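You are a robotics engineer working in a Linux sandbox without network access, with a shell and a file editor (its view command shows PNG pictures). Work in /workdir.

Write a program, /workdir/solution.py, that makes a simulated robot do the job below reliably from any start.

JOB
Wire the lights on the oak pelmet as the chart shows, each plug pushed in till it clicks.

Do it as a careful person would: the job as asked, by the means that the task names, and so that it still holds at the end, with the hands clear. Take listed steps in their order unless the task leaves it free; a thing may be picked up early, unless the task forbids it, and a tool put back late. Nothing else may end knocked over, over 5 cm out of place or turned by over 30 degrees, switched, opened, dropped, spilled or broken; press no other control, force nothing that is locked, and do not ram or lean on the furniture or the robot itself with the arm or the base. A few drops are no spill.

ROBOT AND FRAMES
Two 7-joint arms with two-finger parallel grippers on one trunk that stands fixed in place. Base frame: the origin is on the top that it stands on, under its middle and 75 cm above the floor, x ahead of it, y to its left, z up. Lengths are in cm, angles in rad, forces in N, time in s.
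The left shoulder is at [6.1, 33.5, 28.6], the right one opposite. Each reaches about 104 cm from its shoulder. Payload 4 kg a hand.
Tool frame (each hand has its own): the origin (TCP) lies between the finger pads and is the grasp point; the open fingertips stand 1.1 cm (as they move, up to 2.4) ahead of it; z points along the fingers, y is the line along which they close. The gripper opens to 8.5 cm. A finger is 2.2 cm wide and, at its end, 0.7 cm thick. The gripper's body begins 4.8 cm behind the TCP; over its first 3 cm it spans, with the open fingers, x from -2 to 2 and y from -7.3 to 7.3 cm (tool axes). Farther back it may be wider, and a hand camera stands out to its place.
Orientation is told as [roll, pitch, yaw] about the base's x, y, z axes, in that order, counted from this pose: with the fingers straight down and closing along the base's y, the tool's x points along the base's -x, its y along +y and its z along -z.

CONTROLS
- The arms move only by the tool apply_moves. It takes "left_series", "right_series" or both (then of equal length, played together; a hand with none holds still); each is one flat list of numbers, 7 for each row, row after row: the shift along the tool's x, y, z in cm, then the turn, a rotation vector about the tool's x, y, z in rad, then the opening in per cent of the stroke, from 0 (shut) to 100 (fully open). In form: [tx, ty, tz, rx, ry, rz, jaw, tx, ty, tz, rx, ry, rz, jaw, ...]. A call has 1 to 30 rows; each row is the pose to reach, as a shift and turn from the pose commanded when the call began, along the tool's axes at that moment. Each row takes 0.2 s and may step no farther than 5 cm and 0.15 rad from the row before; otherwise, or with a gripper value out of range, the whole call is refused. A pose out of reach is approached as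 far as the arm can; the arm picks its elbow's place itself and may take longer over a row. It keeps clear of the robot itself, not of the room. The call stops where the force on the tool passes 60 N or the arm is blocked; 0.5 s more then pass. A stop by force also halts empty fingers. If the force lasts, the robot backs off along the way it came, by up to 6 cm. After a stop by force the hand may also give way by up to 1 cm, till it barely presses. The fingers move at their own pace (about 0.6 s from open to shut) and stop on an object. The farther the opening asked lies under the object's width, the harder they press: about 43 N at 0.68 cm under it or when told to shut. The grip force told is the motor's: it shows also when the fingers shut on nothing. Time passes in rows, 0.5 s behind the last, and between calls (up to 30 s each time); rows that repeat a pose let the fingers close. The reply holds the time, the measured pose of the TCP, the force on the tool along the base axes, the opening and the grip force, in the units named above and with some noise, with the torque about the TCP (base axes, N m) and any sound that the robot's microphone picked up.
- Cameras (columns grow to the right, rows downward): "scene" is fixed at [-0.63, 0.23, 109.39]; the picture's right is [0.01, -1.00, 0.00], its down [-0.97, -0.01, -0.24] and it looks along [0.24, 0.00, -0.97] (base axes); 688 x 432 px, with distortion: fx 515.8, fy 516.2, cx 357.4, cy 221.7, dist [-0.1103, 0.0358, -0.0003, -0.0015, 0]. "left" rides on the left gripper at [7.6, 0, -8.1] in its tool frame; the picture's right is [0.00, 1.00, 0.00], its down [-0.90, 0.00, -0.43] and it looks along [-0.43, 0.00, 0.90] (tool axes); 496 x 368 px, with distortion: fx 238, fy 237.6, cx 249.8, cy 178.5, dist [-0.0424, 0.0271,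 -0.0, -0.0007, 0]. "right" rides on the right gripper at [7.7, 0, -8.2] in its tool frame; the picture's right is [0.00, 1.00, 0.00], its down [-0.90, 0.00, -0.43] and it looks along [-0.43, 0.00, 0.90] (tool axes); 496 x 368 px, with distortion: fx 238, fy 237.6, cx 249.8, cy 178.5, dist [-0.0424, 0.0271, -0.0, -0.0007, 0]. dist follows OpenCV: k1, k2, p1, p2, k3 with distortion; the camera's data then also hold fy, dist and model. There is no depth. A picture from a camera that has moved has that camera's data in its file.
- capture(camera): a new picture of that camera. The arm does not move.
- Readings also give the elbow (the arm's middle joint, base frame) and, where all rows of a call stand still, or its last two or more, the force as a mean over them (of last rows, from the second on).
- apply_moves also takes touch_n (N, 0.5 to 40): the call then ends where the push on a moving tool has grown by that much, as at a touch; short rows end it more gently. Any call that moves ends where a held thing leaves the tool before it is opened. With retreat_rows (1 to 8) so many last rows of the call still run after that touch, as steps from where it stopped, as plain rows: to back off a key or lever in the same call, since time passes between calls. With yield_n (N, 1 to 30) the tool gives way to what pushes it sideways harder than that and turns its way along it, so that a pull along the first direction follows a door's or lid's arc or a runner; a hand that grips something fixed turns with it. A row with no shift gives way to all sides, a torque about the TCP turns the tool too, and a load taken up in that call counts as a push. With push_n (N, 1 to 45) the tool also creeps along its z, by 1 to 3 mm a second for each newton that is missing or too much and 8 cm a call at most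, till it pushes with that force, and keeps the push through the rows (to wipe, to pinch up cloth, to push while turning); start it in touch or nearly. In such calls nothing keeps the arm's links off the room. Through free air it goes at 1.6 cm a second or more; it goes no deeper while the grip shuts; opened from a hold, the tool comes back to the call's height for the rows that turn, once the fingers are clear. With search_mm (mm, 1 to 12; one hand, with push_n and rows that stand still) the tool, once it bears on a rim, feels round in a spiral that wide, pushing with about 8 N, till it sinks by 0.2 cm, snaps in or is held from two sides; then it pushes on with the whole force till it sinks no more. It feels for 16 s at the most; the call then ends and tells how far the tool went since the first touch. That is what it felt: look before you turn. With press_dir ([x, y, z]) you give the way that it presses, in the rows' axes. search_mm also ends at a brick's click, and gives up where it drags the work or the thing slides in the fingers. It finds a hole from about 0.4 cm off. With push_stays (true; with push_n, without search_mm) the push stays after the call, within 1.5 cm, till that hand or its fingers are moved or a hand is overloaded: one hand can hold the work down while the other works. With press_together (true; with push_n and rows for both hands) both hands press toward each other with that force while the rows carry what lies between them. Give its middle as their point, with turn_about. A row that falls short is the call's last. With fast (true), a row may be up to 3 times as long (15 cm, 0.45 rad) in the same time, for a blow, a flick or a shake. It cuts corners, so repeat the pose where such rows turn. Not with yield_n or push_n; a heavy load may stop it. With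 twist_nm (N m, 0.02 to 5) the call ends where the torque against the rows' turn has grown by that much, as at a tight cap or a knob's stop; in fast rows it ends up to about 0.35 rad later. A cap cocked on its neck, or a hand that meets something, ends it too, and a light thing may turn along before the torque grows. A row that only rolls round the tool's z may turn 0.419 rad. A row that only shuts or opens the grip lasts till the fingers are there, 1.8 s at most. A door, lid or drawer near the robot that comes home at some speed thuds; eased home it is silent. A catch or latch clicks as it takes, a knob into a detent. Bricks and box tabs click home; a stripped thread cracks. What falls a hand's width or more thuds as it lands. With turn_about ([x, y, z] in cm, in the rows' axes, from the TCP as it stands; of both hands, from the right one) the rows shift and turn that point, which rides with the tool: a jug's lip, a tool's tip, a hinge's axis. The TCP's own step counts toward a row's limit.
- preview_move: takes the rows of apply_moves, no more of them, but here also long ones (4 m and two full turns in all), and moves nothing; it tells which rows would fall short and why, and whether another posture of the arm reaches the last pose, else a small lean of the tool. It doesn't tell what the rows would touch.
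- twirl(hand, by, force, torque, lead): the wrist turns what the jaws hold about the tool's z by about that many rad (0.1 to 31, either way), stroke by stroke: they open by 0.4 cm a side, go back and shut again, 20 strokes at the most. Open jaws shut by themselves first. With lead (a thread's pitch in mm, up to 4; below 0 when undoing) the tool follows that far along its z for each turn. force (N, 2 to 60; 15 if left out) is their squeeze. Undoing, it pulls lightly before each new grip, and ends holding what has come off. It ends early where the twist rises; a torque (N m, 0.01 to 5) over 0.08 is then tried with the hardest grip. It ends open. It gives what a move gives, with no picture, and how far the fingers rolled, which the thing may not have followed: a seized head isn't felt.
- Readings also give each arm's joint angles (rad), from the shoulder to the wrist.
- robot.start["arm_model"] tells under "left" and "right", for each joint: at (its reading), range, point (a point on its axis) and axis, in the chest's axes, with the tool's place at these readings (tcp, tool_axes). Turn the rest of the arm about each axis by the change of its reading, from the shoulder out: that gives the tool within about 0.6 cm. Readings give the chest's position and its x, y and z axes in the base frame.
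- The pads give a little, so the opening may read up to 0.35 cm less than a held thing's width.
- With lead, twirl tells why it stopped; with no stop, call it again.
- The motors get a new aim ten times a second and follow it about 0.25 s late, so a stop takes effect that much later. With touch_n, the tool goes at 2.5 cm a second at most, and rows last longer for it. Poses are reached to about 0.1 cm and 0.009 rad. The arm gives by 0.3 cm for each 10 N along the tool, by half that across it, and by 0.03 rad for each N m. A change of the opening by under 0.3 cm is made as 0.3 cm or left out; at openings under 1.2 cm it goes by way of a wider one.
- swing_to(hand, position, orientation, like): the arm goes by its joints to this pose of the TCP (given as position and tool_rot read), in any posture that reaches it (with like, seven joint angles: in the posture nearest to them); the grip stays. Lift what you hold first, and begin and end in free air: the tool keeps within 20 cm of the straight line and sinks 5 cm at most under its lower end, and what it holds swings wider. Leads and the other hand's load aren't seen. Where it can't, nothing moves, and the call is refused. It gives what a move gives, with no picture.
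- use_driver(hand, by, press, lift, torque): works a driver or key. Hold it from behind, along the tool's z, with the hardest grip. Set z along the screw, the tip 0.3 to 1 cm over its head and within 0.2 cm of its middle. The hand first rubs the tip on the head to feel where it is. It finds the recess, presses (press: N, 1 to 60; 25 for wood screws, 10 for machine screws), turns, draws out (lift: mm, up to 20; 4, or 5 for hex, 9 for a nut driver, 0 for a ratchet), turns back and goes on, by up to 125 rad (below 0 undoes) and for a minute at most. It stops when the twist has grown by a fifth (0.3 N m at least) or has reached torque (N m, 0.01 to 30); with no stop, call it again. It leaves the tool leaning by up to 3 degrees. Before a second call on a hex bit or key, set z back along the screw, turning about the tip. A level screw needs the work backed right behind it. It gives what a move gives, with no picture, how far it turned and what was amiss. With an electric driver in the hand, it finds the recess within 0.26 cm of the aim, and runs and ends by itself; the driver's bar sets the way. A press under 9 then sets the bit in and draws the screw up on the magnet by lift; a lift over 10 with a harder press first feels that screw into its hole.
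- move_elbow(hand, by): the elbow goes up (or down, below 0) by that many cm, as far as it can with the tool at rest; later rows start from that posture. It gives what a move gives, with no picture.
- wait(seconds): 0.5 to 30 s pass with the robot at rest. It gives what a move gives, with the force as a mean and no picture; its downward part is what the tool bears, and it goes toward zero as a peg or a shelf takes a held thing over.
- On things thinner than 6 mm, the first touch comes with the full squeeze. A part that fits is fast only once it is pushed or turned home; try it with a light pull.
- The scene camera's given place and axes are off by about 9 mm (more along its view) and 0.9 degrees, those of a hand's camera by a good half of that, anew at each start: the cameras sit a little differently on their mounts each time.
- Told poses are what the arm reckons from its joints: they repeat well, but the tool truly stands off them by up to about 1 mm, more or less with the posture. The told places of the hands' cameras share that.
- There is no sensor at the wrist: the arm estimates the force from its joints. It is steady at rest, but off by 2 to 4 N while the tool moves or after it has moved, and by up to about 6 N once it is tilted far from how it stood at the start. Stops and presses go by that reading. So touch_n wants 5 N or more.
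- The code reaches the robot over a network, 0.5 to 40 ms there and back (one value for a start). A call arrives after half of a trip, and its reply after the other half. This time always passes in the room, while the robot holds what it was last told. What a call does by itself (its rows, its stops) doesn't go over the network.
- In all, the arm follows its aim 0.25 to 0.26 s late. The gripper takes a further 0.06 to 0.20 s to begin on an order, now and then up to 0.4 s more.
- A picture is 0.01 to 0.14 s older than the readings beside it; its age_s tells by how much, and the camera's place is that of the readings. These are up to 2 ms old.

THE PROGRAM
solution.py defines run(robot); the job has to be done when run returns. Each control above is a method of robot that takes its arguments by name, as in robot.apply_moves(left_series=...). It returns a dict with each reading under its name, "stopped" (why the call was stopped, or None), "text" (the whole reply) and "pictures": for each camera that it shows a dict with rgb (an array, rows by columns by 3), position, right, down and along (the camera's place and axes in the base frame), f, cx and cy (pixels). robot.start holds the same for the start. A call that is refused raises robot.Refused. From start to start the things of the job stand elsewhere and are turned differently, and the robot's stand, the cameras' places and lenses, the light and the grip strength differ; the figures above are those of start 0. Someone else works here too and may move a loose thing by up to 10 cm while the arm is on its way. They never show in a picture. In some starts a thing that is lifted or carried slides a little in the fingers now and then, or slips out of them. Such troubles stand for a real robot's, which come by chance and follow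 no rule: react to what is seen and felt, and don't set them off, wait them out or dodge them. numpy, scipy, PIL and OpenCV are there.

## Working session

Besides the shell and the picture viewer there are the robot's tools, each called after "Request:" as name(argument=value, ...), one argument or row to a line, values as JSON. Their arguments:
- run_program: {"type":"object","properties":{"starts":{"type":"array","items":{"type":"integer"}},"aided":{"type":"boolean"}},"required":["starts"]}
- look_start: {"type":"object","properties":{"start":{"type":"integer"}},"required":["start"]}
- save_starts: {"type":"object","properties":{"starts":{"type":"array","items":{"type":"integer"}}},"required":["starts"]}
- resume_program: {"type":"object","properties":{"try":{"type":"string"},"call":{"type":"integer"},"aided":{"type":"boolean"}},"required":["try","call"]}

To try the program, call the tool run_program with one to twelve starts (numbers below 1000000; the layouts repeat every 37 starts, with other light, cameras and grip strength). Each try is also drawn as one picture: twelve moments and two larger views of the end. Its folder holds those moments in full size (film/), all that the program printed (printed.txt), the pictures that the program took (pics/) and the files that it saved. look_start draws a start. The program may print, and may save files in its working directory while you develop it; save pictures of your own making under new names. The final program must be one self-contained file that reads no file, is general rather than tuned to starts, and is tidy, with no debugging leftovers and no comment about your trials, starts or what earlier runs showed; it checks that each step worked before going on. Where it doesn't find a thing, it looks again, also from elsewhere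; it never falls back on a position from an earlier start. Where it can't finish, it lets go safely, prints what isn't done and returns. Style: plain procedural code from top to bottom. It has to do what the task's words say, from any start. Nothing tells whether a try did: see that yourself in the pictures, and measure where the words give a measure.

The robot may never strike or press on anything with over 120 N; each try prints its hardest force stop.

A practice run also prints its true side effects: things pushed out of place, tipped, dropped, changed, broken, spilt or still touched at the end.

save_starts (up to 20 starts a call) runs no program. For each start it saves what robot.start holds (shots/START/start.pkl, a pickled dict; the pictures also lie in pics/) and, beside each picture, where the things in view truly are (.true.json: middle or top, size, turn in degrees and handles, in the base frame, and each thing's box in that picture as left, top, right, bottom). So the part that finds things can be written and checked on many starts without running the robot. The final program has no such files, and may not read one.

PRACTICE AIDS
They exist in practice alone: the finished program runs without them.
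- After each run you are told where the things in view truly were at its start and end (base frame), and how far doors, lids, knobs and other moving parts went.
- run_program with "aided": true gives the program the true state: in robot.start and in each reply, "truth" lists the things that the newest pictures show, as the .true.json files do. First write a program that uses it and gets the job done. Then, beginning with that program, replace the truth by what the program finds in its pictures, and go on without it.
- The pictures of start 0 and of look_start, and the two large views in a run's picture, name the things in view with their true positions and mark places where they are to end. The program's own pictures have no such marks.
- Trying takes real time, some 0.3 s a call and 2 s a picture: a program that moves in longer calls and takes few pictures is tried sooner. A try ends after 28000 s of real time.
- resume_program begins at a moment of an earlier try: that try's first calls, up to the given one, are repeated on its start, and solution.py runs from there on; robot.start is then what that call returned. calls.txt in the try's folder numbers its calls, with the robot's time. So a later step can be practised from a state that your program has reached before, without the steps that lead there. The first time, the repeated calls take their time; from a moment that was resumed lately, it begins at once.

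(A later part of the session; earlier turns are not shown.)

View /workdir/v/a.png

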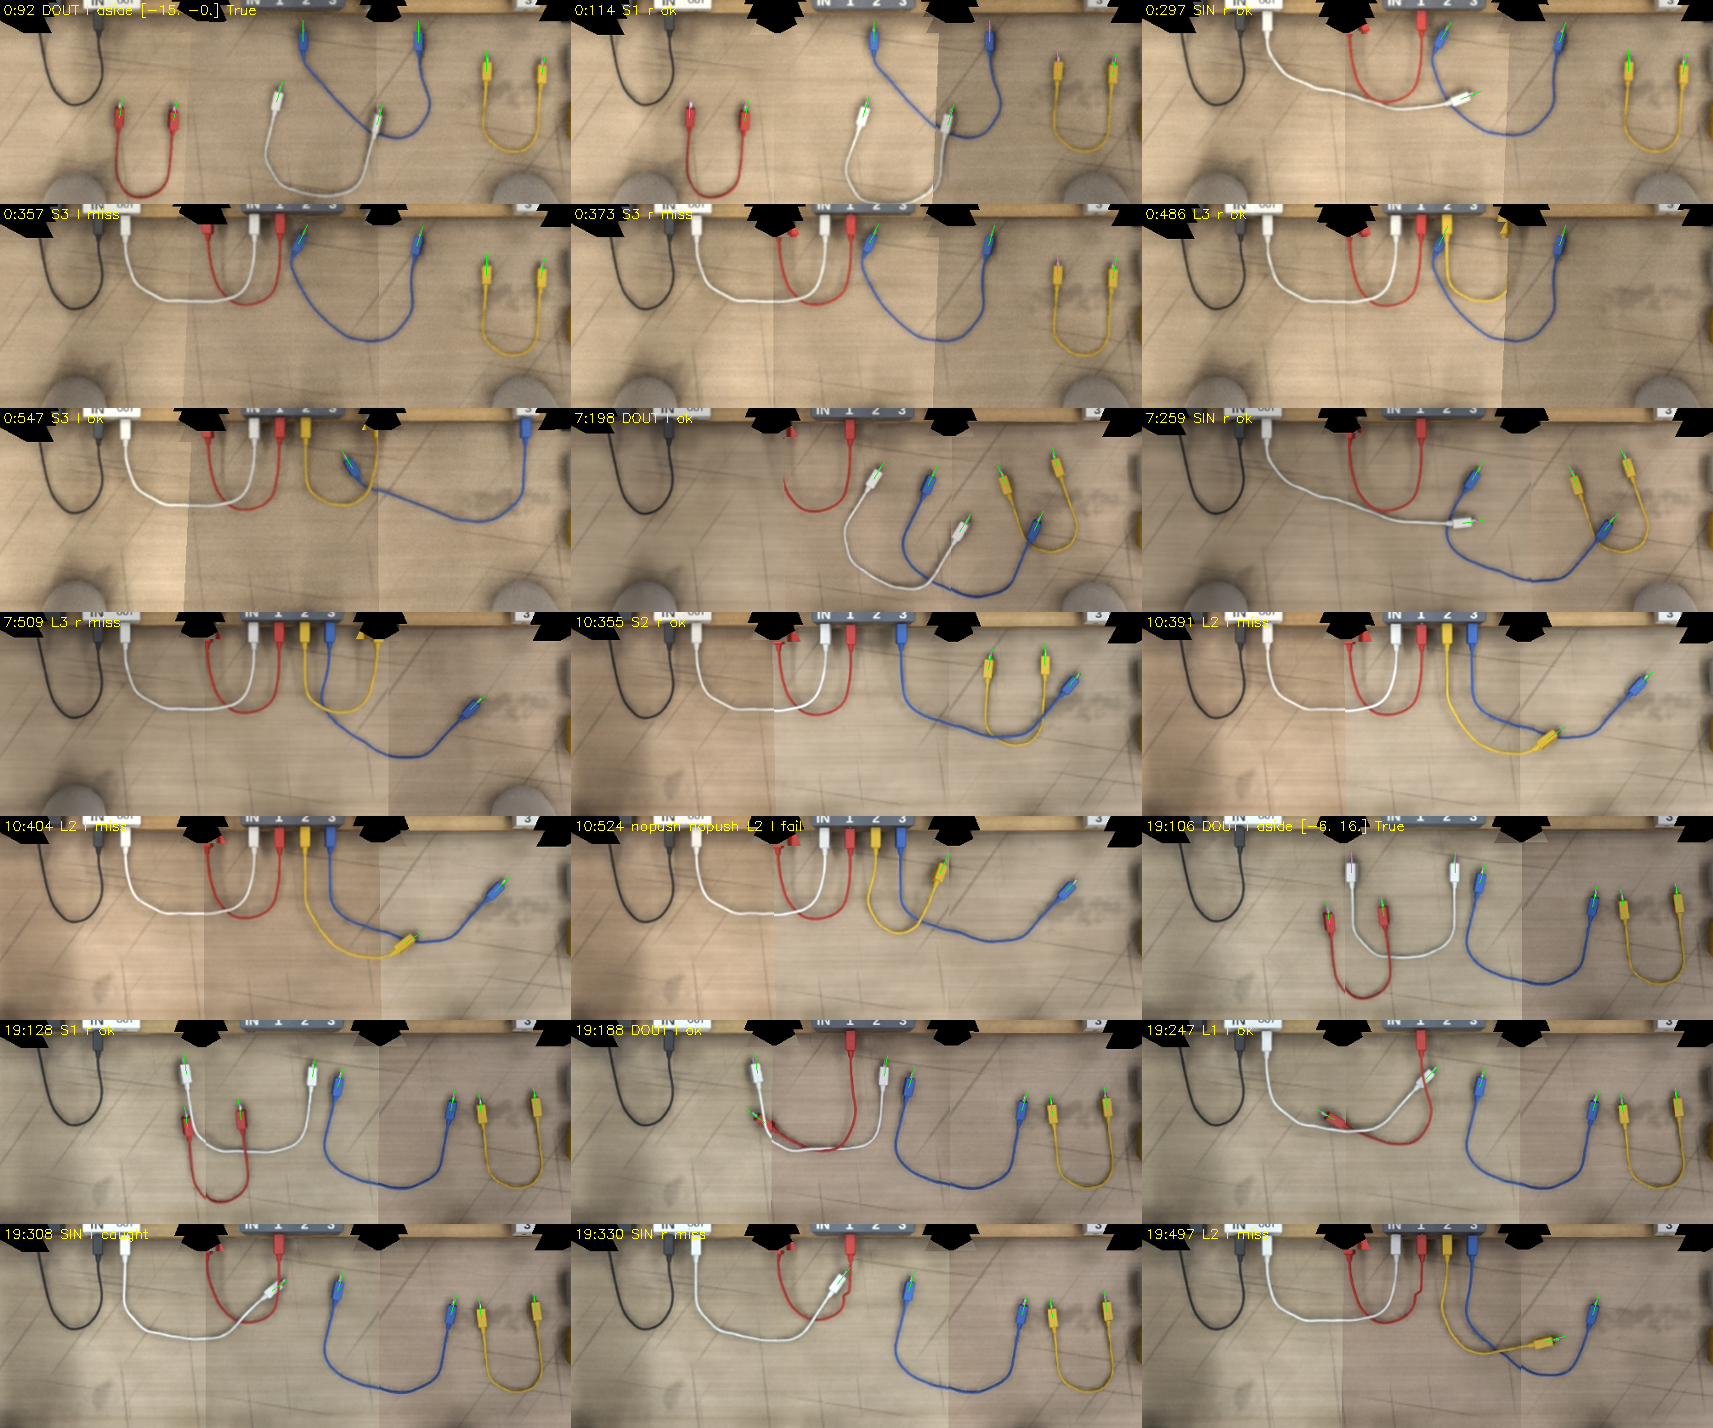

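```bash
cd /workdir; ls; ls runs; wc -l src/*; cat src/a_base.py
```

```text
ana.py
ba.py
ba2.py
ex1.py
ex2.py
ex3.py
ex4.py
final.py
kin.py
lay.py
lib0.py
mk.sh
mont.py
pics
rect.py
rp.py
runs
sh.py
sh2.py
shots
solution.py
src
start0
t1.py
t2.py
t3.py
t4.py
v
vers
view.py
003_start0
004_start0
005_start0
006_start0
007_start0
007_start1
007_start2
008_start10
008_start11
008_start12
008_start3
008_start6
008_start9
009_start0
009_start11
009_start2
010_start0
010_start10
010_start19
010_start2
010_start5
010_start7
  364 src/a_base.py
   82 src/b_see.py
  174 src/c_plan.py
  193 src/d_act.py
   16 src/dev.py
   27 src/dev1.py
  856 total
"""Wire the pelmet lights as the chart shows. Lengths in cm, angles in rad, base frame."""
import cv2
import numpy as np
from scipy.optimize import least_squares
from scipy.spatial.transform import Rotation

# The pelmet, in its own frame: x from the sockets' face, y to the left of the splitter's middle.
SOCKET_Y = {"DIMMER IN": 28.3, "DIMMER OUT": 24.7, "LAMP 1": 11.5, "SPLITTER IN": 5.1,
            "SPLITTER 1": 1.7, "SPLITTER 2": -1.7, "SPLITTER 3": -5.1, "LAMP 2": -11.5,
            "LAMP 3": -33.5}
SUPPLY_Y = 36.5
SOCKET_Z = 3.1
BOX_TOP_Z = 4.6
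BOXES = [(38.5, 11.0, 5.0), (26.5, 7.4, 4.7), (0.0, 13.4, 4.0),      # middle, width, depth
         (11.5, 3.2, 6.0), (-11.5, 3.2, 6.0), (-33.5, 3.2, 6.0)]

# The chart: the sockets of each lead, left end first. The black lead is fixed to the supply.
CHART = {"black": ["DIMMER IN"], "white": ["DIMMER OUT", "SPLITTER IN"],
         "red": ["LAMP 1", "SPLITTER 1"], "yellow": ["SPLITTER 2", "LAMP 2"],
         "blue": ["SPLITTER 3", "LAMP 3"]}

LEAD_LENGTH = {"black": 29, "white": 36, "red": 26, "yellow": 26, "blue": 40}   # between the ends' middles
LOOP_DEPTH = {"black": 15.5, "white": 13.5, "red": 12.5, "yellow": 12.5, "blue": 12.5}   # once plugged in
TURN = {"DIMMER IN": 0, "SPLITTER 1": 1, "LAMP 1": 1.5, "DIMMER OUT": 3, "SPLITTER IN": 5,
        "SPLITTER 3": 12, "SPLITTER 2": 14, "LAMP 2": 15, "LAMP 3": 20}   # the lower, the sooner

# A plug lies with its axis this high; from its middle, the body ends at 1.35 and the pin at 2.3.
PLUG_Z = 0.65
SEATED_X = -1.35

# The robot.
SIDE = {"left": 1, "right": -1}
OTHER = {"left": "right", "right": "left"}
STROKE = 8.5
WRIST_BEHIND_TCP = 31.0
TIPS_AHEAD_OF_TCP = 2.35


# ---------------------------------------------------------------- moving

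def tool_axes(pitch, yaw, roll=0.0):
    return Rotation.from_euler("xyz", [roll, pitch, yaw]).as_matrix() @ np.diag([-1.0, 1.0, -1.0])


def heading(yaw):
    return np.array([np.cos(yaw), np.sin(yaw)])


def wrap(angle):
    return (angle + np.pi) % (2 * np.pi) - np.pi


def reading(job, hand, name):
    return np.array(job["reply"][f"{hand}_{name}"], float)


def adopt_measured_pose(job, hand):
    """Take the measured pose as the commanded one; the yaw keeps count of whole turns."""
    arm = job[hand]
    roll, pitch, yaw = reading(job, hand, "tool_rot")
    yaw = arm["pose"][4] + wrap(yaw - arm["pose"][4])
    arm["pose"] = np.array([*reading(job, hand, "position"), pitch, yaw, roll])


def move(job, hand, position=None, pitch=None, yaw=None, gap=None, step=4.0, hold=0, **options):
    """Go straight to a pose (what is left out stays). Tells whether the hand got there."""
    arm = job[hand]
    goal = arm["pose"].copy()
    goal[5] = 0.0
    for index, value in ((slice(0, 3), position), (3, pitch), (4, yaw)):
        if value is not None:
            goal[index] = value
    if gap is not None:
        arm["gap"] = gap
    way = goal - arm["pose"]
    count = int(max(np.linalg.norm(way[:3]) / step, np.abs(way[3:]).sum() / 0.14)) + 1
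    poses = [arm["pose"] + way * min(i / count, 1.0) for i in range(1, count + hold + 1)]
    for first in range(0, len(poses), 20):
        axes = tool_axes(*arm["pose"][3:])
        rows = []
        for pose in poses[first:first + 20]:
            turn = Rotation.from_matrix(axes.T @ tool_axes(*pose[3:])).as_rotvec()
            rows += [*(axes.T @ (pose[:3] - arm["pose"][:3])), *turn, 100 * arm["gap"] / STROKE]
        reply = job["robot"].apply_moves(**{f"{hand}_series": [float(v) for v in rows]}, **options)
        job["reply"] = reply
        job["heard"] += str(reply.get("heard") or "")
        arm["pose"] = pose
        if reply["stopped"] or "out of reach" in reply["text"]:
            adopt_measured_pose(job, hand)
            if reply["stopped"] or np.linalg.norm(arm["pose"][:3] - pose[:3]) > 0.5:
                return False
    return True


def shift(job, hand, by, **options):
    return move(job, hand, job[hand]["pose"][:3] + by, **options)


def strain(hand, position, pitch, yaw):
    """How awkward a pose is for the arm: 0 where it is easy, infinite where it is out of reach."""
    wrist = position - WRIST_BEHIND_TCP * tool_axes(pitch, yaw)[:, 2] - [6.1, 33.5 * SIDE[hand], 28.6]
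    stretch = np.linalg.norm(wrist)
    twist = SIDE[hand] * (yaw - np.arctan2(wrist[1], wrist[0]))
    if not (25.5 < stretch < 70 and -0.55 < twist < 5.0):
        return np.inf
    return max(0.0, -twist) + max(0.0, stretch - 50) / 50


def rise(job, hand):
    """Lift an empty hand clear of the pelmet, and take stock of its pose there."""
    x, y, z = job[hand]["pose"][:3]
    if z < 11:
        move(job, hand, [x, y, 11])
    adopt_measured_pose(job, hand)


def go_to_lookout(job, hand, y, x=-2.0):
    """Bring an empty hand to where its camera overlooks the bench at this place along the pelmet."""
    rise(job, hand)
    job[hand]["parked"] = False
    return move(job, hand, [*(job["pelmet"] + [x, y]), 19.5], 0.5, 0.0, gap=STROKE, hold=1)


def park(job, hand):
    """Take an empty hand up and out to its own side."""
    side = SIDE[hand]
    if not job[hand]["parked"]:
        if side * job[hand]["pose"][1] < 12 or job[hand]["pose"][0] < 30:
            go_to_lookout(job, hand, side * 26)
        job[hand]["parked"] = move(job, hand, [30, side * 58, 20], 0.1, side * 0.8)


def call_in(job, hand):
    """Make room for this hand and bring it out of its parking place."""
    park(job, OTHER[hand])
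    if job[hand]["parked"]:
        go_to_lookout(job, hand, SIDE[hand] * 26)
    job["active"] = hand


# ---------------------------------------------------------------- pictures

def look(job, hand):
    """A picture from a hand's camera, with the camera's and the tool's told poses."""
    picture = job["robot"].capture(camera=hand)["pictures"][hand]
    u, _, v = np.linalg.svd(np.array([picture["right"], picture["down"], picture["along"]]).T)
    roll, pitch, yaw = reading(job, hand, "tool_rot")
    return {"hand": hand, "rgb": np.asarray(picture["rgb"]), "dist": np.array(picture["dist"], float),
            "lens": np.array([[picture["f"], 0, picture["cx"]], [0, picture["fy"], picture["cy"]], [0, 0, 1]]),
            "position": np.array(picture["position"], float), "axes": u @ v, "mount": job[hand]["mount"],
            "tcp": reading(job, hand, "position"), "tool": tool_axes(pitch, yaw, roll)}


def camera_pose(view):
    """The told pose corrected by how the camera sits on its mount (a shift and a turn)."""
    mount = view["mount"]
    return view["position"] + view["axes"] @ mount[:3], view["axes"] @ cv2.Rodrigues(mount[3:].copy())[0]


def project(view, points):
    position, axes = camera_pose(view)
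    local = (np.asarray(points, float) - position) @ axes
    x, y = np.moveaxis(np.clip(local[..., :2] / np.maximum(local[..., 2:], 0.1), -2, 2), -1, 0)
    k1, k2, p1, p2, k3 = view["dist"]
    r2 = x * x + y * y
    radial = 1 + r2 * (k1 + r2 * (k2 + r2 * k3))
    lens = view["lens"]
    return np.stack([lens[0, 0] * (x * radial + 2 * p1 * x * y + p2 * (r2 + 2 * x * x)) + lens[0, 2],
                     lens[1, 1] * (y * radial + 2 * p2 * x * y + p1 * (r2 + 2 * y * y)) + lens[1, 2]], -1)


def bearings(view, pixels):
    """Unit vectors, in the camera's axes, of the rays through these pixels."""
    flat = cv2.undistortPoints(np.asarray(pixels, float).reshape(-1, 1, 2), view["lens"], view["dist"])[:, 0]
    rays = np.c_[flat, np.ones(len(flat))]
    return rays / np.linalg.norm(rays, axis=1, keepdims=True)


def behind_gripper(view, points, margin=0.4):
    """Which points the wide open gripper hides from the camera."""
    eye = (camera_pose(view)[0] - view["tcp"]) @ view["tool"]
    rays = (points - view["tcp"]) @ view["tool"] - eye
    hidden = np.zeros(points.shape[:-1], bool)
    for face in (1.2, 0.0, -1.2):
        crossing = eye + rays * ((face - eye[0]) / np.minimum(rays[..., :1], -1e-6))
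        y, z = np.abs(crossing[..., 1]), crossing[..., 2]
        finger = (z < 1.1 + margin) & (y > 4.2 - margin) & (y < 5.3 + margin + 0.6 * (1.1 - z))
        hidden |= finger | (z < margin - 2.8)
    return hidden


def sample(view, points):
    """The picture's colours at a grid of points, and which of them it shows."""
    pixels = project(view, points).astype(np.float32)
    height, width = view["rgb"].shape[:2]
    inside = np.all((pixels > 1) & (pixels < [width - 2, height - 2]), axis=-1)
    colours = cv2.remap(view["rgb"].astype(np.float32), pixels, None, cv2.INTER_LINEAR)
    return colours, inside


def level_grid(corner, size, z, scale):
    """Points of a level rectangle: rows run along x and columns along y, so many to the cm."""
    rows, columns = np.mgrid[:int(size[0] * scale), :int(size[1] * scale)]
    return np.dstack([corner[0] + rows / scale, corner[1] + columns / scale, np.full(rows.shape, z)])


def tones(colours):
    """Brightness, redness and blueness on a log scale."""
    red, green, blue = np.moveaxis(np.log(colours + 12.0), -1, 0)
    return np.dstack([(red + green + blue) / 3, red - green, blue - green])


# ---------------------------------------------------------------- finding the pelmet

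def match_pelmet(views):
    """Where the row of grey, black and white boxes stands out best from the wood, and how well."""
    scale, corner = 4, np.array([15.0, -80.0])
    grid = level_grid(corner, (45, 160), BOX_TOP_Z, scale)
    greyness, weight = np.zeros(grid.shape[:2], np.float32), np.zeros(grid.shape[:2], np.float32)
    for view in views:
        colours, seen = sample(view, grid)
        seen &= ~behind_gripper(view, grid, 1.0)
        tone = tones(colours)
        warmth = tone[..., 1] - tone[..., 2]
        greyness += seen * np.clip((np.median(warmth[seen]) - warmth) / 0.3, 0, 1)
        weight += seen
    greyness /= np.maximum(weight, 1)
    x, y, _ = np.moveaxis(level_grid((-3, -46), (10, 92), 0, scale), -1, 0)
    boxes, around = np.zeros(x.shape, bool), np.zeros(x.shape, bool)
    for middle, width, depth in BOXES:
        boxes |= (abs(y - middle) < width / 2) & (x > -0.3) & (x < depth)
        around |= (abs(y - middle) < width / 2 + 3) & (x < depth + 1)
    means = []
    for part in (boxes, around & ~boxes):
        total, count = (cv2.matchTemplate(image.astype(np.float32), part.astype(np.float32), cv2.TM_CCORR)
                        for image in (greyness, weight > 0))
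        means.append(total / np.maximum(count, 0.6 * part.sum()))
    score = means[0] - means[1]
    best = np.unravel_index(np.argmax(score), score.shape)
    return corner + np.array(best) / scale + [3, 46], score[best]


def find_pelmet(job):
    views = []
    for x, y in ((34, 17), (39, 28), (31, 14)):
        for hand, side in SIDE.items():
            move(job, hand, [x, side * y, 21], 0.2, 0.0, gap=STROKE)
            views.append(look(job, hand))
        job["pelmet"], score = match_pelmet(views)
        if score > 0.3:
            return True
    return False


def socket_place(job, socket):
    return np.array([*(job["pelmet"] + [0, SOCKET_Y[socket]]), SOCKET_Z])


def find_hole(view, guess, leeway):
    """The pixel of the dark hole that lies within the leeway of a point on the sockets' face."""
    scale, half = 25, int(25 * (leeway + 0.6))
    down, along = np.mgrid[-half:half + 1, -half:half + 1] / scale
    colours, seen = sample(view, guess + np.dstack([0 * down, along, down]))
    brightness = tones(colours)[..., 0]
    spot = cv2.GaussianBlur(brightness, (0, 0), 7) - cv2.GaussianBlur(brightness, (0, 0), 4)
    i, j = np.unravel_index(np.argmax(np.where(np.maximum(abs(down), abs(along)) <= leeway, spot, -1)), spot.shape)
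    patch = spot[i - 1:i + 2, j - 1:j + 2]
    if not seen.all() or spot[i, j] < max(0.035, patch.max()):
        return None
    i, j = (n + (a - c) / (2 * (a - 2 * b + c)) for n, (a, b, c) in ((i, patch[:, 1]), (j, patch[1])))
    return project(view, guess + np.array([0, j - half, i - half]) / scale)


def match_features(views):
    """For each pair of views, the bearings of the features that both show."""
    sift, found, pairs = cv2.SIFT_create(1500, contrastThreshold=0.02), [], []
    for view in views:
        grey = cv2.resize(cv2.cvtColor(view["rgb"], cv2.COLOR_RGB2GRAY), None, fx=2, fy=2,
                          interpolation=cv2.INTER_CUBIC)
        keys, descriptors = sift.detectAndCompute(grey, None)
        rays = bearings(view, [np.array(key.pt) / 2 - 0.375 for key in keys])
        position, axes = camera_pose(view)
        free = ~behind_gripper(view, position + 20 * rays @ axes.T, 1.0)
        found.append((rays[free], descriptors[free]))
    for i in range(len(views)):
        for j in range(i):
            matches = cv2.BFMatcher().knnMatch(found[i][1], found[j][1], k=2)
            good = [(a.queryIdx, a.trainIdx) for a, b in matches if a.distance < 0.65 * b.distance]
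            if len(good) > 3:
                first, second = np.array(good).T
                pairs.append((i, j, found[i][0][first], found[j][0][second]))
    return pairs


def ray_misses(views, pairs):
    """By how many pixels the rays of matched features fail to meet."""
    poses, misses = [camera_pose(view) for view in views], []
    for i, j, first, second in pairs:
        a, b, base = first @ poses[i][1].T, second @ poses[j][1].T, poses[j][0] - poses[i][0]
        spread = np.sqrt(np.sum(np.cross(a, base) ** 2 + np.cross(b, base) ** 2, axis=1))
        misses.append(views[i]["lens"][0, 0] * (np.cross(a, b) @ base) / spread)
    return np.concatenate(misses)


def fit_mount(job, hand, views):
    """Fit a camera's mount and the pelmet's place to several views; tells how many holes agree."""
    mount, pairs, holes = job[hand]["mount"], match_features(views), []

    def misfit(values):
        mount[:], job["pelmet"] = values[:6], values[6:]
        parts = [ray_misses(views, pairs), mount / [1, 1, 2, 0.02, 0.02, 0.02]]
        parts += [2 * (project(view, socket_place(job, socket)) - pixel) for view, socket, pixel in holes]
        return np.concatenate(parts)

    def solve(noise):
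        result = least_squares(misfit, np.r_[mount, job["pelmet"]], loss="cauchy", f_scale=noise,
                               x_scale=[1, 1, 1, 0.05, 0.05, 0.05, 1, 1], max_nfev=30)
        return misfit(result.x)

    for noise in (3.0, 1.0, 0.4):
        solve(noise)
    job["pelmet"] = vote_on_holes(job, views)
    for view in views:
        for socket in SOCKET_Y:
            place = socket_place(job, socket)
            ray = place - camera_pose(view)[0]
            if ray[0] > 0.33 * np.linalg.norm(ray) and not behind_gripper(view, place):
                pixel = find_hole(view, place, 0.4)
                if pixel is not None:
                    holes.append((view, socket, pixel))
    solve(2.0)
    misses = solve(0.6)[-2 * len(holes):].reshape(-1, 2) if holes else np.zeros((0, 2))
    return int(np.sum(np.linalg.norm(misses, axis=1) < 2.0))


def vote_on_holes(job, views):
    """The place of the pelmet, near the present guess, at which the most views see dark holes."""
    scale, votes = 12, 0.0
    grid = level_grid(job["pelmet"] - 2, (4, 4), SOCKET_Z, scale)
    for view in views:
        for y in SOCKET_Y.values():
            points = grid + [0, y, 0]
            colours, seen = sample(view, points)
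            brightness = tones(colours)[..., 0]
            middle = cv2.GaussianBlur(brightness, (0, 0), 1.2)
            rim = cv2.morphologyEx(middle, cv2.MORPH_CLOSE, np.ones((11, 11)))
            if seen.all():
                votes = votes + np.minimum(rim - middle, 0.4) * ~behind_gripper(view, points)
    return grid[np.unravel_index(np.argmax(votes), grid.shape[:2])][:2]


def calibrate(job, hand):
    """Look at the sockets from several poses to learn how the camera sits on its mount."""
    call_in(job, hand)
    views = []
    for middle in ((21, 6, 14) if hand == "left" else (-8, 4, -16)):
        for x, y, z, pitch, yaw in ((-2.5, 0, 16, 0.0, 0.0), (-3.5, -2, 9, 0.05, 0.4),
                                    (-3.5, 2, 9, 0.05, -0.4), (-1.0, 0, 11, 0.35, 0.0)):
            position = np.array([*(job["pelmet"] + [x, middle + y]), z])
            if strain(hand, position, pitch, yaw) < np.inf and move(job, hand, position, pitch, yaw, gap=STROKE):
                views.append(look(job, hand))
        if len(views) >= 6 and fit_mount(job, hand, views) >= 10:
            return True
    return False
```

```bash
cd /workdir; cat src/b_see.py src/c_plan.py
```

```text
# ---------------------------------------------------------------- finding the plugs

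def colour_shares(colours, seen, scale):
    """For each lead's colour, how much each point of a top view has it (0 to 1)."""
    tone = tones(colours)
    tone -= np.median(tone[seen], axis=0)
    light, red, blue = np.moveaxis(tone * seen[..., None], -1, 0)
    levels = np.clip(128 + 80 * light, 0, 255).astype(np.uint8)
    light = light - (cv2.medianBlur(levels, int(3 * scale) * 2 + 1) - 128.0) / 80

    def ramp(values, low, high):
        return np.clip((values - low) / (high - low), 0, 1)

    shares = {"red": ramp(red, 0.12, 0.5), "blue": ramp(np.minimum(blue, -1.5 * red), 0.27, 0.5),
              "yellow": ramp(-blue, 0.15, 0.45) * ramp(-red, -0.3, -0.2)}
    plain = ramp(blue - red, 0.04, 0.15) * ramp(-abs(red + 0.12), -0.22, -0.12)
    shares["white"] = plain * ramp(light, 0.0, 0.22)
    beside_blue = cv2.dilate(shares["blue"], np.ones((scale // 2 * 2 - 1,) * 2))
    shares["black"] = plain * ramp(-light, 0.2, 0.42) * (1 - beside_blue)
    return {colour: share.astype(np.float32) for colour, share in shares.items()}


def top_view(job, views, corner, size, scale, z=PLUG_Z):
    """The colour shares over a level rectangle, each point from the views that are nearest to it."""
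    grid = level_grid(corner, size, z, scale)
    shares, total = {colour: 0.0 for colour in CHART}, np.zeros(grid.shape[:2], np.float32)
    for view in views:
        colours, seen = sample(view, grid)
        eye = camera_pose(view)[0]
        seen &= ~behind_gripper(view, grid) & (grid[..., 0] < job["pelmet"][0] - 0.3)
        if seen.sum() < 20 * scale ** 2:
            continue
        steepness = (eye[2] - z) / np.linalg.norm(grid - eye, axis=2)
        weight = (seen * np.maximum(steepness, 0.5) ** 60).astype(np.float32)
        for colour, share in colour_shares(colours, seen, scale).items():
            shares[colour] = shares[colour] + weight * share
        total += weight
    return {"shares": {colour: share / np.maximum(total, 1e-30) for colour, share in shares.items()},
            "seen": total > 0, "points": grid[..., :2], "scale": scale}


def along_across(points, centre, yaw):
    """Points in a plug's own axes: toward its pin, and to its left."""
    return (points - centre) @ heading(yaw), (points - centre) @ heading(yaw + np.pi / 2)


def plug_template(yaw, scale):
    """Weights that sum a plug's colour on its body, boot and cable and take it off all round."""
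    half = int(3.7 * scale)
    u, v = along_across(np.dstack(np.mgrid[-half:half + 1, -half:half + 1]) / scale, 0.0, yaw)

    def patch(first, last, inner, outer):
        cover = np.clip(np.minimum(u - first, last - u) * scale + 0.5, 0, 1)
        cover *= np.clip((outer - abs(v)) * scale + 0.5, 0, 1) - np.clip((inner - abs(v)) * scale + 0.5, 0, 1)
        return cover / cover.sum()

    weights = (0.8 * patch(-1.3, 1.35, -1, 0.68) + 0.12 * patch(-2.2, -1.3, -1, 0.3)
               + 0.15 * patch(-3.4, -2.2, -1, 0.4) - 0.6 * patch(-1.3, 1.35, 0.75, 1.35)
               - 0.15 * patch(1.45, 2.2, 0.25, 1.0) - 0.25 * patch(2.4, 3.4, -1, 0.5)
               - 0.15 * patch(-2.2, -1.45, 0.5, 1.0))
    return weights.astype(np.float32)


def find_plugs(top, colour, count, allowed, turns=48):
    """Up to so many plugs of a colour, the surest first, with their middles where it is allowed."""
    share, yaws = top["shares"][colour], np.arange(turns) * 2 * np.pi / turns
    best, best_turn = np.full(share.shape, -1.0, np.float32), np.zeros(share.shape, int)
    for turn, yaw in enumerate(yaws):
        score = cv2.filter2D(share, -1, plug_template(yaw, top["scale"]), borderType=cv2.BORDER_CONSTANT)
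        best_turn[score > best] = turn
        best = np.maximum(best, score)
    best[~allowed] = -1
    plugs = []
    while len(plugs) < count and best.max() > 0.5:
        peak = np.unravel_index(np.argmax(best), best.shape)
        centre, yaw = top["points"][peak], wrap(yaws[best_turn[peak]])
        plugs.append({"colour": colour, "centre": centre, "yaw": yaw, "score": float(best[peak])})
        u, v = along_across(top["points"], centre, yaw)
        best[(abs(u + 0.5) < 2.9) & (abs(v) < 1.2)] = -1
    return plugs


def survey(job, x=-2.0):
    """Look over the bench with both hands; gives the top view and the loose plugs by socket."""
    hand, views = job["active"], []
    call_in(job, hand)
    for hand, y in ((hand, 0), (hand, SIDE[hand] * 26), (OTHER[hand], -SIDE[hand] * 26)):
        go_to_lookout(job, hand, y, x)
        views.append(look(job, hand))
    top = top_view(job, views, job["pelmet"] + [-32, -43], (32, 88), 8)
    x, y = np.moveaxis(top["points"] - job["pelmet"], -1, 0)
    loose = {}
    for colour, sockets in CHART.items():
        allowed = top["seen"] & (y > -39.8) & (x < -1.2)
        if colour == "black":
            allowed &= np.hypot(x, y - SUPPLY_Y) < LEAD_LENGTH[colour]
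        for socket in job["plugged"].intersection(sockets):
            allowed &= (x < -5) | (abs(y - SOCKET_Y[socket]) > 2.5)
        empty = [socket for socket in sockets if socket not in job["plugged"]]
        plugs = find_plugs(top, colour, len(empty), allowed) if empty else []
        for socket, plug in zip(empty, sorted(plugs, key=lambda plug: -plug["centre"][1])):
            side = -1 if socket == sockets[-1] else 1
            yaw = wrap(plug["yaw"] - side * np.pi / 2) + side * np.pi / 2
            loose[socket] = dict(plug, socket=socket, side=side, yaw=yaw)
    return top, loose


# ---------------------------------------------------------------- choosing the next step

def distance_to_line(points, start, end):
    way = end - start
    part = np.clip(np.sum((points - start) * way, axis=-1) / (np.sum(way * way, axis=-1) + 1e-9), 0, 1)
    return np.linalg.norm(points - start - part[..., None] * way, axis=-1)


def other_end(job, loose, plug):
    """The lead's other plug, if it is loose, and where that end of the lead is."""
    others = [socket for socket in CHART[plug["colour"]] if socket != plug["socket"]]
    if not others:
        return None, job["pelmet"] + [0, SUPPLY_Y]
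    if others[0] in loose:
        return loose[others[0]], loose[others[0]]["centre"]
    return None, socket_place(job, others[0])[:2]


def in_the_way(job, loose, plug, points):
    """Which of these places the plug's lead is going to lie on or enclose."""
    colour, (x, y) = plug["colour"], np.moveaxis(points - job["pelmet"], -1, 0)
    ends = [SOCKET_Y[socket] for socket in CHART[colour]] + [SUPPLY_Y]
    beside = np.maximum(abs(y - (ends[0] + ends[1]) / 2) - abs(ends[0] - ends[1]) / 2 + 3, 0)
    loop = np.hypot(beside, np.maximum(3 - x - LOOP_DEPTH[colour], 0)) < 5.6
    mate, end = other_end(job, loose, plug)
    if mate is None:
        return loop
    socket = socket_place(job, plug["socket"])[:2]
    bend = socket - [11, 0]
    tail = end - 5 * heading(mate["yaw"])
    tail = bend + (tail - bend) * min(1.0, (LEAD_LENGTH[colour] - 11) / np.linalg.norm(tail - bend))
    trail = np.minimum(distance_to_line(points, socket, bend), distance_to_line(points, bend, tail)) < 2.7
    return trail if colour == "blue" else trail | loop


def goes_first(job, loose, plug):
    """False where this plug would have to be carried past its mate, which loops the lead."""
    mate, end = other_end(job, loose, plug)
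    return mate is None or plug["side"] * (socket_place(job, plug["socket"])[1] - end[1]) > 3


def clutter(top, loose, plug):
    """What hinders a grip: how much of the plug is covered, of the fingers' room taken by leads, and by plugs."""
    u, v = along_across(top["points"], plug["centre"], plug["yaw"])
    foreign = sum(share for colour, share in top["shares"].items() if colour != plug["colour"])
    fingers = (abs(u + 0.45) < 1.35) & (abs(v) > 0.7) & (abs(v) < 2.3)
    covered = foreign[(abs(u + 0.1) < 1.2) & (abs(v) < 0.45)].mean()
    leads = (foreign + top["shares"][plug["colour"]] * (abs(v) > 1.25))[fingers].mean()
    bodies = np.zeros(u.shape, bool)
    for other in loose.values():
        if other is not plug:
            u, v = along_across(top["points"], other["centre"], other["yaw"])
            bodies |= (abs(u) < 1.5) & (abs(v) < 0.7) | (abs(u) < 2.3) & (abs(v) < 0.3)
    return covered, leads, bodies[fingers].mean()


def hindrance(job, top, loose, plug):
    covered, leads, bodies = clutter(top, loose, plug)
    misses = sum(colour == plug["colour"] and np.linalg.norm(centre - plug["centre"]) < 2
                 for colour, centre, _ in job["misses"])
    return 200 * max(covered - 0.04, 0) + 20 * leads + 300 * bodies + 8 * misses


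def tcp_for(grip, centre, yaw, lift):
    """Where the TCP is when the gripped plug has this middle and yaw and is lifted so high."""
    tips = [*(centre - grip["back"] * heading(yaw)), grip["clearance"] + 1.1 * np.sin(grip["pitch"]) + lift]
    return tips - TIPS_AHEAD_OF_TCP * tool_axes(grip["pitch"], yaw + grip["flip"])[:, 2]


def choose_grip(job, plug, centre, yaw, flips=(0.0,), hands=tuple(SIDE)):
    """The easiest way for a hand to take the plug and bring it to a pose; None if there is none."""
    best = None
    for hand in hands:
        misses = sum(used == hand and np.linalg.norm(place - plug["centre"]) < 2 for _, place, used in job["misses"])
        for flip in flips:
            for pitch in np.arange(0.0, 0.5, 0.05):
                for skew in (0.0, 0.12, -0.12, 0.25, -0.25):
                    grip = {"hand": hand, "flip": flip, "pitch": pitch, "skew": skew, "clearance": 0.2,
                            "back": 0.6 + 1.0 * pitch if flip == 0 else 0.0}
                    cost = 3 * pitch + 4 * abs(skew) + 0.3 * abs(flip) + misses
                    for part in (0.0, 0.33, 0.67, 1.0):
                        turned = (1 - part) * (plug["yaw"] + skew) + part * yaw
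                        place = (1 - part) * plug["centre"] + part * centre
                        cost += strain(hand, tcp_for(grip, place, turned, 0.0 if part in (0, 1) else 5.0),
                                       pitch, turned + flip) / 2
                    if cost < (best["cost"] if best else np.inf):
                        best = dict(grip, cost=cost)
    return best


def free_spot(job, top, loose, plug, yaw, making_way_for=None):
    """A clear place to lay the plug at with this yaw, and a grip that gets it there; or None."""
    scale = top["scale"]
    points = top["points"][::scale, ::scale]
    foreign = sum(share for colour, share in top["shares"].items() if colour != plug["colour"]) + ~top["seen"]
    crowding = cv2.blur(foreign.astype(np.float32), (5 * scale + 1,) * 2)[::scale, ::scale]
    mate, end = other_end(job, loose, plug)
    x, y = np.moveaxis(points - job["pelmet"], -1, 0)
    cost = 0.15 * np.linalg.norm(points - plug["centre"], axis=-1) + 25 * crowding
    cost[(x > -5) | (y < -36) | (y > 41) | (points[..., 0] < 13)] = np.inf
    cost[plug["side"] * (points[..., 1] - end[1]) < 5] = np.inf
    if mate is None:
        cost[np.linalg.norm(points - end, axis=-1) > LEAD_LENGTH[plug["colour"]] - 6] = np.inf
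    for other in loose.values():
        if other is not plug:
            cost += 3 * np.maximum(5 - np.linalg.norm(points - other["centre"], axis=-1), 0)
    if making_way_for:
        for offset in ([0, 0], [1.7, 0], [0, 1], [0, -1]):
            cost[in_the_way(job, loose, making_way_for, points + offset)] = np.inf
    for index in np.argsort(cost, axis=None)[:90:3]:
        index = np.unravel_index(index, cost.shape)
        grip = cost[index] < np.inf and choose_grip(job, plug, points[index], yaw, (0.0, np.pi, -np.pi))
        if grip:
            return plug, grip, (points[index], yaw)
    return None


def blockers_of(job, loose, plug):
    return [other for other in loose.values()
            if other["colour"] != plug["colour"] and in_the_way(job, loose, plug, other["centre"])]


def choose_step(job, top, loose):
    """The next step as (plug, grip, spot): into its socket where spot is None, else aside.

    Leads are wired one after the other, each on top of the last, so that none hooks round another.
    """
    options = []
    for socket, plug in loose.items():
        if goes_first(job, loose, plug):
            begun = plug["colour"] != "blue" and job["plugged"].intersection(CHART[plug["colour"]])
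            cost = TURN[socket] - 12 * bool(begun) + hindrance(job, top, loose, plug)
            options.append((cost + 3 * len(blockers_of(job, loose, plug)), plug))
    for _, plug in sorted(options, key=lambda option: option[0]):
        for other in sorted(blockers_of(job, loose, plug), key=lambda other: hindrance(job, top, loose, other)):
            if hindrance(job, top, loose, other) < 10 and job["asides"].count(other["socket"]) < 2:
                if other["socket"] in ("SPLITTER 3", "DIMMER IN") and not blockers_of(job, loose, other):
                    plug = other
                    break
                step = free_spot(job, top, loose, other, other["yaw"], plug)
                if step:
                    return step
        grip = choose_grip(job, plug, socket_place(job, plug["socket"])[:2] + [-3, 0], 0.0)
        step = (plug, grip, None) if grip else free_spot(job, top, loose, plug, 0.0)
        if step:
            return step
    return None
```

```bash
cd /workdir; cat src/d_act.py src/dev.py mk.sh
```

```text
# ---------------------------------------------------------------- handling a plug

def carry(job, grip, centre, yaw, lift, **options):
    """Move the hand so that the plug in it, or to be in it, comes to this pose."""
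    return move(job, grip["hand"], tcp_for(grip, centre, yaw, lift), grip["pitch"], yaw + grip["flip"], **options)


def holding(job, hand):
    return 1.15 < reading(job, hand, "finger_gap") < 1.6


def let_go(job, hand):
    move(job, hand, gap=2.3)
    shift(job, hand, [0, 0, 5], step=2.5)


def look_closely(job, plug, hand, leeway):
    """Find the plug again in a new picture; gives it with the camera's place and the top view."""
    view = look(job, hand)
    top = top_view(job, [view], plug["centre"] - 8, (16, 16), 14)
    near = top["seen"] & (np.linalg.norm(top["points"] - plug["centre"], axis=-1) < leeway)
    found = find_plugs(top, plug["colour"], 1, near, 120)
    return (found[0] if found else None), camera_pose(view)[0], top


def pick(job, loose, plug, grip):
    """Look at the plug from above and aslant, then grip it. Tells whether the hand holds it."""
    hand, pitch = grip["hand"], grip["pitch"]
    call_in(job, hand)
    yaw = plug["yaw"] + grip["skew"]
    ahead = (7.6 * np.cos(pitch) - 10.4 * np.sin(pitch)) * heading(yaw + grip["flip"])
    if job[hand]["pose"][2] > 14:
        carry(job, grip, plug["centre"] + ahead, yaw, 11.0, gap=STROKE)
    carry(job, grip, plug["centre"] + ahead, yaw, 6.5, gap=STROKE, hold=2)
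    above, first_eye, top = look_closely(job, plug, hand, 3.0)
    if not above or abs(wrap(above["yaw"] - plug["yaw"])) > 0.7:
        return False
    plug["centre"], plug["yaw"] = above["centre"], plug["yaw"] + wrap(above["yaw"] - plug["yaw"])
    yaw = plug["yaw"] + grip["skew"]
    carry(job, grip, plug["centre"] - (7.6 - np.linalg.norm(ahead)) * heading(yaw + grip["flip"]), yaw, 6.0)
    aslant, second_eye, _ = look_closely(job, plug, hand, 2.0)
    if not aslant:
        return False
    slopes = [(eye[:2] - found["centre"]) / (eye[2] - PLUG_Z)
              for eye, found in ((first_eye, above), (second_eye, aslant))]
    apart = slopes[0] - slopes[1]
    raised = (aslant["centre"] - above["centre"]) @ apart / (apart @ apart + 0.005)
    plug["centre"], plug["raised"] = above["centre"] + raised * slopes[0], raised
    cables = clutter(top, loose, plug)[1]
    grip["clearance"] = max(0.52 if cables > 0.03 else 0.2, raised - 0.1)
    if not carry(job, grip, plug["centre"], yaw, 4.0, gap=2.4 + 3 * abs(grip["skew"]), hold=3):
        return False
    carry(job, grip, plug["centre"], yaw, 0.0, step=0.5, touch_n=8)
    if reading(job, hand, "position")[2] > tcp_for(grip, plug["centre"], yaw, 0.35)[2]:
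        shift(job, hand, [0, 0, 4])
        return False
    move(job, hand, gap=0.0)
    if not holding(job, hand):
        let_go(job, hand)
        return False
    return True


def front_offset(job, grip):
    """How far ahead of its due place the camera sees the front edge of the held plug."""
    view = look(job, grip["hand"])
    yaw = job[grip["hand"]]["pose"][4]
    middle = view["tcp"] - tcp_for(grip, np.zeros(2), yaw, 0.0) + [0, 0, 2 * PLUG_Z]
    along = np.arange(-0.8, 3.0, 0.025)
    u, v = np.meshgrid(along, [-0.48, -0.4, -0.32, 0.32, 0.4, 0.48])
    points = middle + u[..., None] * [*heading(yaw), 0] + v[..., None] * [*heading(yaw + np.pi / 2), 0]
    tone = cv2.GaussianBlur(tones(sample(view, points)[0]).mean(axis=0, keepdims=True), (0, 0), 2)[0]
    change = np.linalg.norm((tone[8:] - tone[:-8]) * [1, 2, 2], axis=1)
    edges = (change > 0.5 * change.max()) & (change >= np.roll(change, -1))
    return along[np.argmax(edges) + 4] - 1.35


def bring(job, plug, grip, centre, yaw, lift):
    """Lift the plug and carry it to above a pose, stopping if its lead catches."""
    return (carry(job, grip, plug["centre"], plug["yaw"] + grip["skew"], lift, touch_n=9)
            and carry(job, grip, centre, yaw, lift, touch_n=9) and holding(job, grip["hand"]))


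def lift_across(job, plug, grip, mate, centre):
    """Lift the whole lead off the bench, so that it drags nothing along, and lay it toward the socket."""
    length, side = LEAD_LENGTH[plug["colour"]], plug["side"]
    if not carry(job, grip, plug["centre"], plug["yaw"] + grip["skew"], 8.0, touch_n=9):
        return False
    start = np.array([max(mate["centre"][0] + 1, 27), mate["centre"][1]])
    for place, turn, lift in ((start + [0, 5 * side], 0.0, length - 3), (start + [0, 8 * side], 0.0, length + 4),
                              (centre - [5, 13 * side], 0.3 * side, length + 4),
                              (centre - [5, 12 * side], 0.3 * side, length - 1),
                              (centre - [1, 4 * side], 0.3 * side, 14), (centre, 0.0, 5.5)):
        carry(job, grip, place, turn, lift, step=1.0, hold=2)
        if job["reply"]["stopped"] or not holding(job, grip["hand"]):
            return False
    return True


def lay_down(job, grip):
    """Lower whatever the hand holds onto the bench, clear of the pelmet, and let go."""
    hand = grip["hand"]
    x, y, z, _, yaw, _ = job[hand]["pose"]
    grounded = tcp_for(grip, np.zeros(2), yaw, 0.05)
    x = min(x, job["pelmet"][0] - 5.5 + grounded[0])
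    if holding(job, hand):
        move(job, hand, [x, y, z], touch_n=9)
        move(job, hand, [x, y, grounded[2]], step=0.5, touch_n=6)
    let_go(job, hand)
    return np.array([x, y]) - grounded[:2]


def push_in(job, grip, face):
    """Push the plug along x in short steps till it clicks. Backs off if it doesn't."""
    hand = grip["hand"]
    start = job[hand]["pose"][:3].copy()
    seated = tcp_for(grip, np.array([face + SEATED_X, 0.0]), 0.0, 0.0)[0]
    rest = reading(job, hand, "contact_force")[0]
    job["heard"] = ""
    for depth in np.arange(-0.9, 3.2, 0.4):
        moved = move(job, hand, [seated + depth, *start[1:]], step=0.4)
        x, push = reading(job, hand, "position")[0], rest - reading(job, hand, "contact_force")[0]
        if "snap" in job["heard"] or "click" in job["heard"]:
            move(job, hand, [x + 0.1, *start[1:]])
            return True
        if not moved or push > (13 if x < seated - 0.8 else 42) or x > seated + 0.7:
            break
    move(job, hand, start, step=0.6)
    return False


def wire(job, loose, plug, grip):
    """Take a plug to its socket and push it home. One that sits askew is laid down and gripped anew."""
    hand, socket = grip["hand"], socket_place(job, plug["socket"])[:2]
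    mate, end = other_end(job, loose, plug)
    dragged = mate and np.linalg.norm(socket - [11, 0] - end) > LEAD_LENGTH[plug["colour"]] - 6
    for attempt in range(4):
        if not pick(job, loose, plug, grip):
            return "miss"
        look(job, hand)
        if attempt == 0 and dragged and plug["colour"] == "yellow":
            there = lift_across(job, plug, grip, mate, socket - [5.5, 0])
        else:
            there = bring(job, plug, grip, socket - [5.5, 0], 0.0, 5.5)
        if not there:
            lay_down(job, grip)
            return "caught"
        offset = front_offset(job, grip)
        print(f"  r{plug['raised']:.2f} o{offset:.2f}")
        if attempt > 1 or plug["raised"] < 0.25 and abs(offset) < 0.3:
            if carry(job, grip, socket - [3.4, 0], 0.0, SOCKET_Z - PLUG_Z, step=0.5, touch_n=8):
                look(job, hand)
                if push_in(job, grip, socket[0]):
                    job["plugged"].add(plug["socket"])
                    let_go(job, hand)
                    return "ok"
                print("  nopush")
        plug["centre"], plug["yaw"] = lay_down(job, grip), 0.0
        grip = choose_grip(job, plug, socket - [3, 0], 0.0, hands=(hand,)) or grip
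    return "fail"


def run(robot):
    job = {"robot": robot, "reply": robot.start, "heard": "", "plugged": set(), "misses": [], "asides": []}
    for hand in SIDE:
        job[hand] = {"pose": np.zeros(6), "gap": STROKE, "parked": False, "mount": np.zeros(6)}
        adopt_measured_pose(job, hand)
    if not (find_pelmet(job) and calibrate(job, "right") and calibrate(job, "left")):
        print("Not done: the pelmet's sockets were not found, so nothing is wired.")
        return
    for _ in range(18):
        top, loose = survey(job)
        step = choose_step(job, top, loose)
        if step is None or len(job["misses"]) > 4:
            break
        plug, grip, spot = step
        socket = plug["socket"]
        if not spot:
            result = wire(job, loose, plug, grip)
        elif pick(job, loose, plug, grip):
            job["asides"].append(socket)
            result = f"aside {np.round(spot[0] - job['pelmet'])} {bring(job, plug, grip, *spot, 2.0)}"
            lay_down(job, grip)
        else:
            result = "miss"
        if result in ("miss", "caught", "fail"):
            job["misses"].append((plug["colour"], plug["centre"], grip["hand"]))
        print(socket[0] + socket.split()[1], grip["hand"][0], result)
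    for hand in SIDE:
        park(job, hand)
    print("left:", set(SOCKET_Y) - job["plugged"])

import pickle as _pk
class _Proxy:
    def __init__(s,r):
        s.r=r; s.start=r.start; s.Refused=r.Refused; s.f=open('log.pkl','wb'); _pk.dump(('start',{},r.start),s.f)
    def __getattr__(s,name):
        def f(**kw):
            out=getattr(s.r,name)(**kw); _pk.dump((name,kw,out),s.f); s.f.flush(); return out
        return f
_run=run
def run(robot):
    import builtins
    L=[]
    globals()['print']=lambda *a: L.append(' '.join(str(x) for x in a).strip())
    try: _run(_Proxy(robot))
    finally: builtins.print('; '.join(l for l in L if not l.startswith('r')))
#!/bin/bash
cd /workdir; cat src/a_base.py src/b_see.py src/c_plan.py src/d_act.py > final.py
if [ "$1" = final ]; then cp final.py solution.py; else cat final.py src/dev.py > solution.py; fi
mkdir -p vers; cp final.py vers/$(date +%d_%H%M%S).py; python3 -c "import solution"
```

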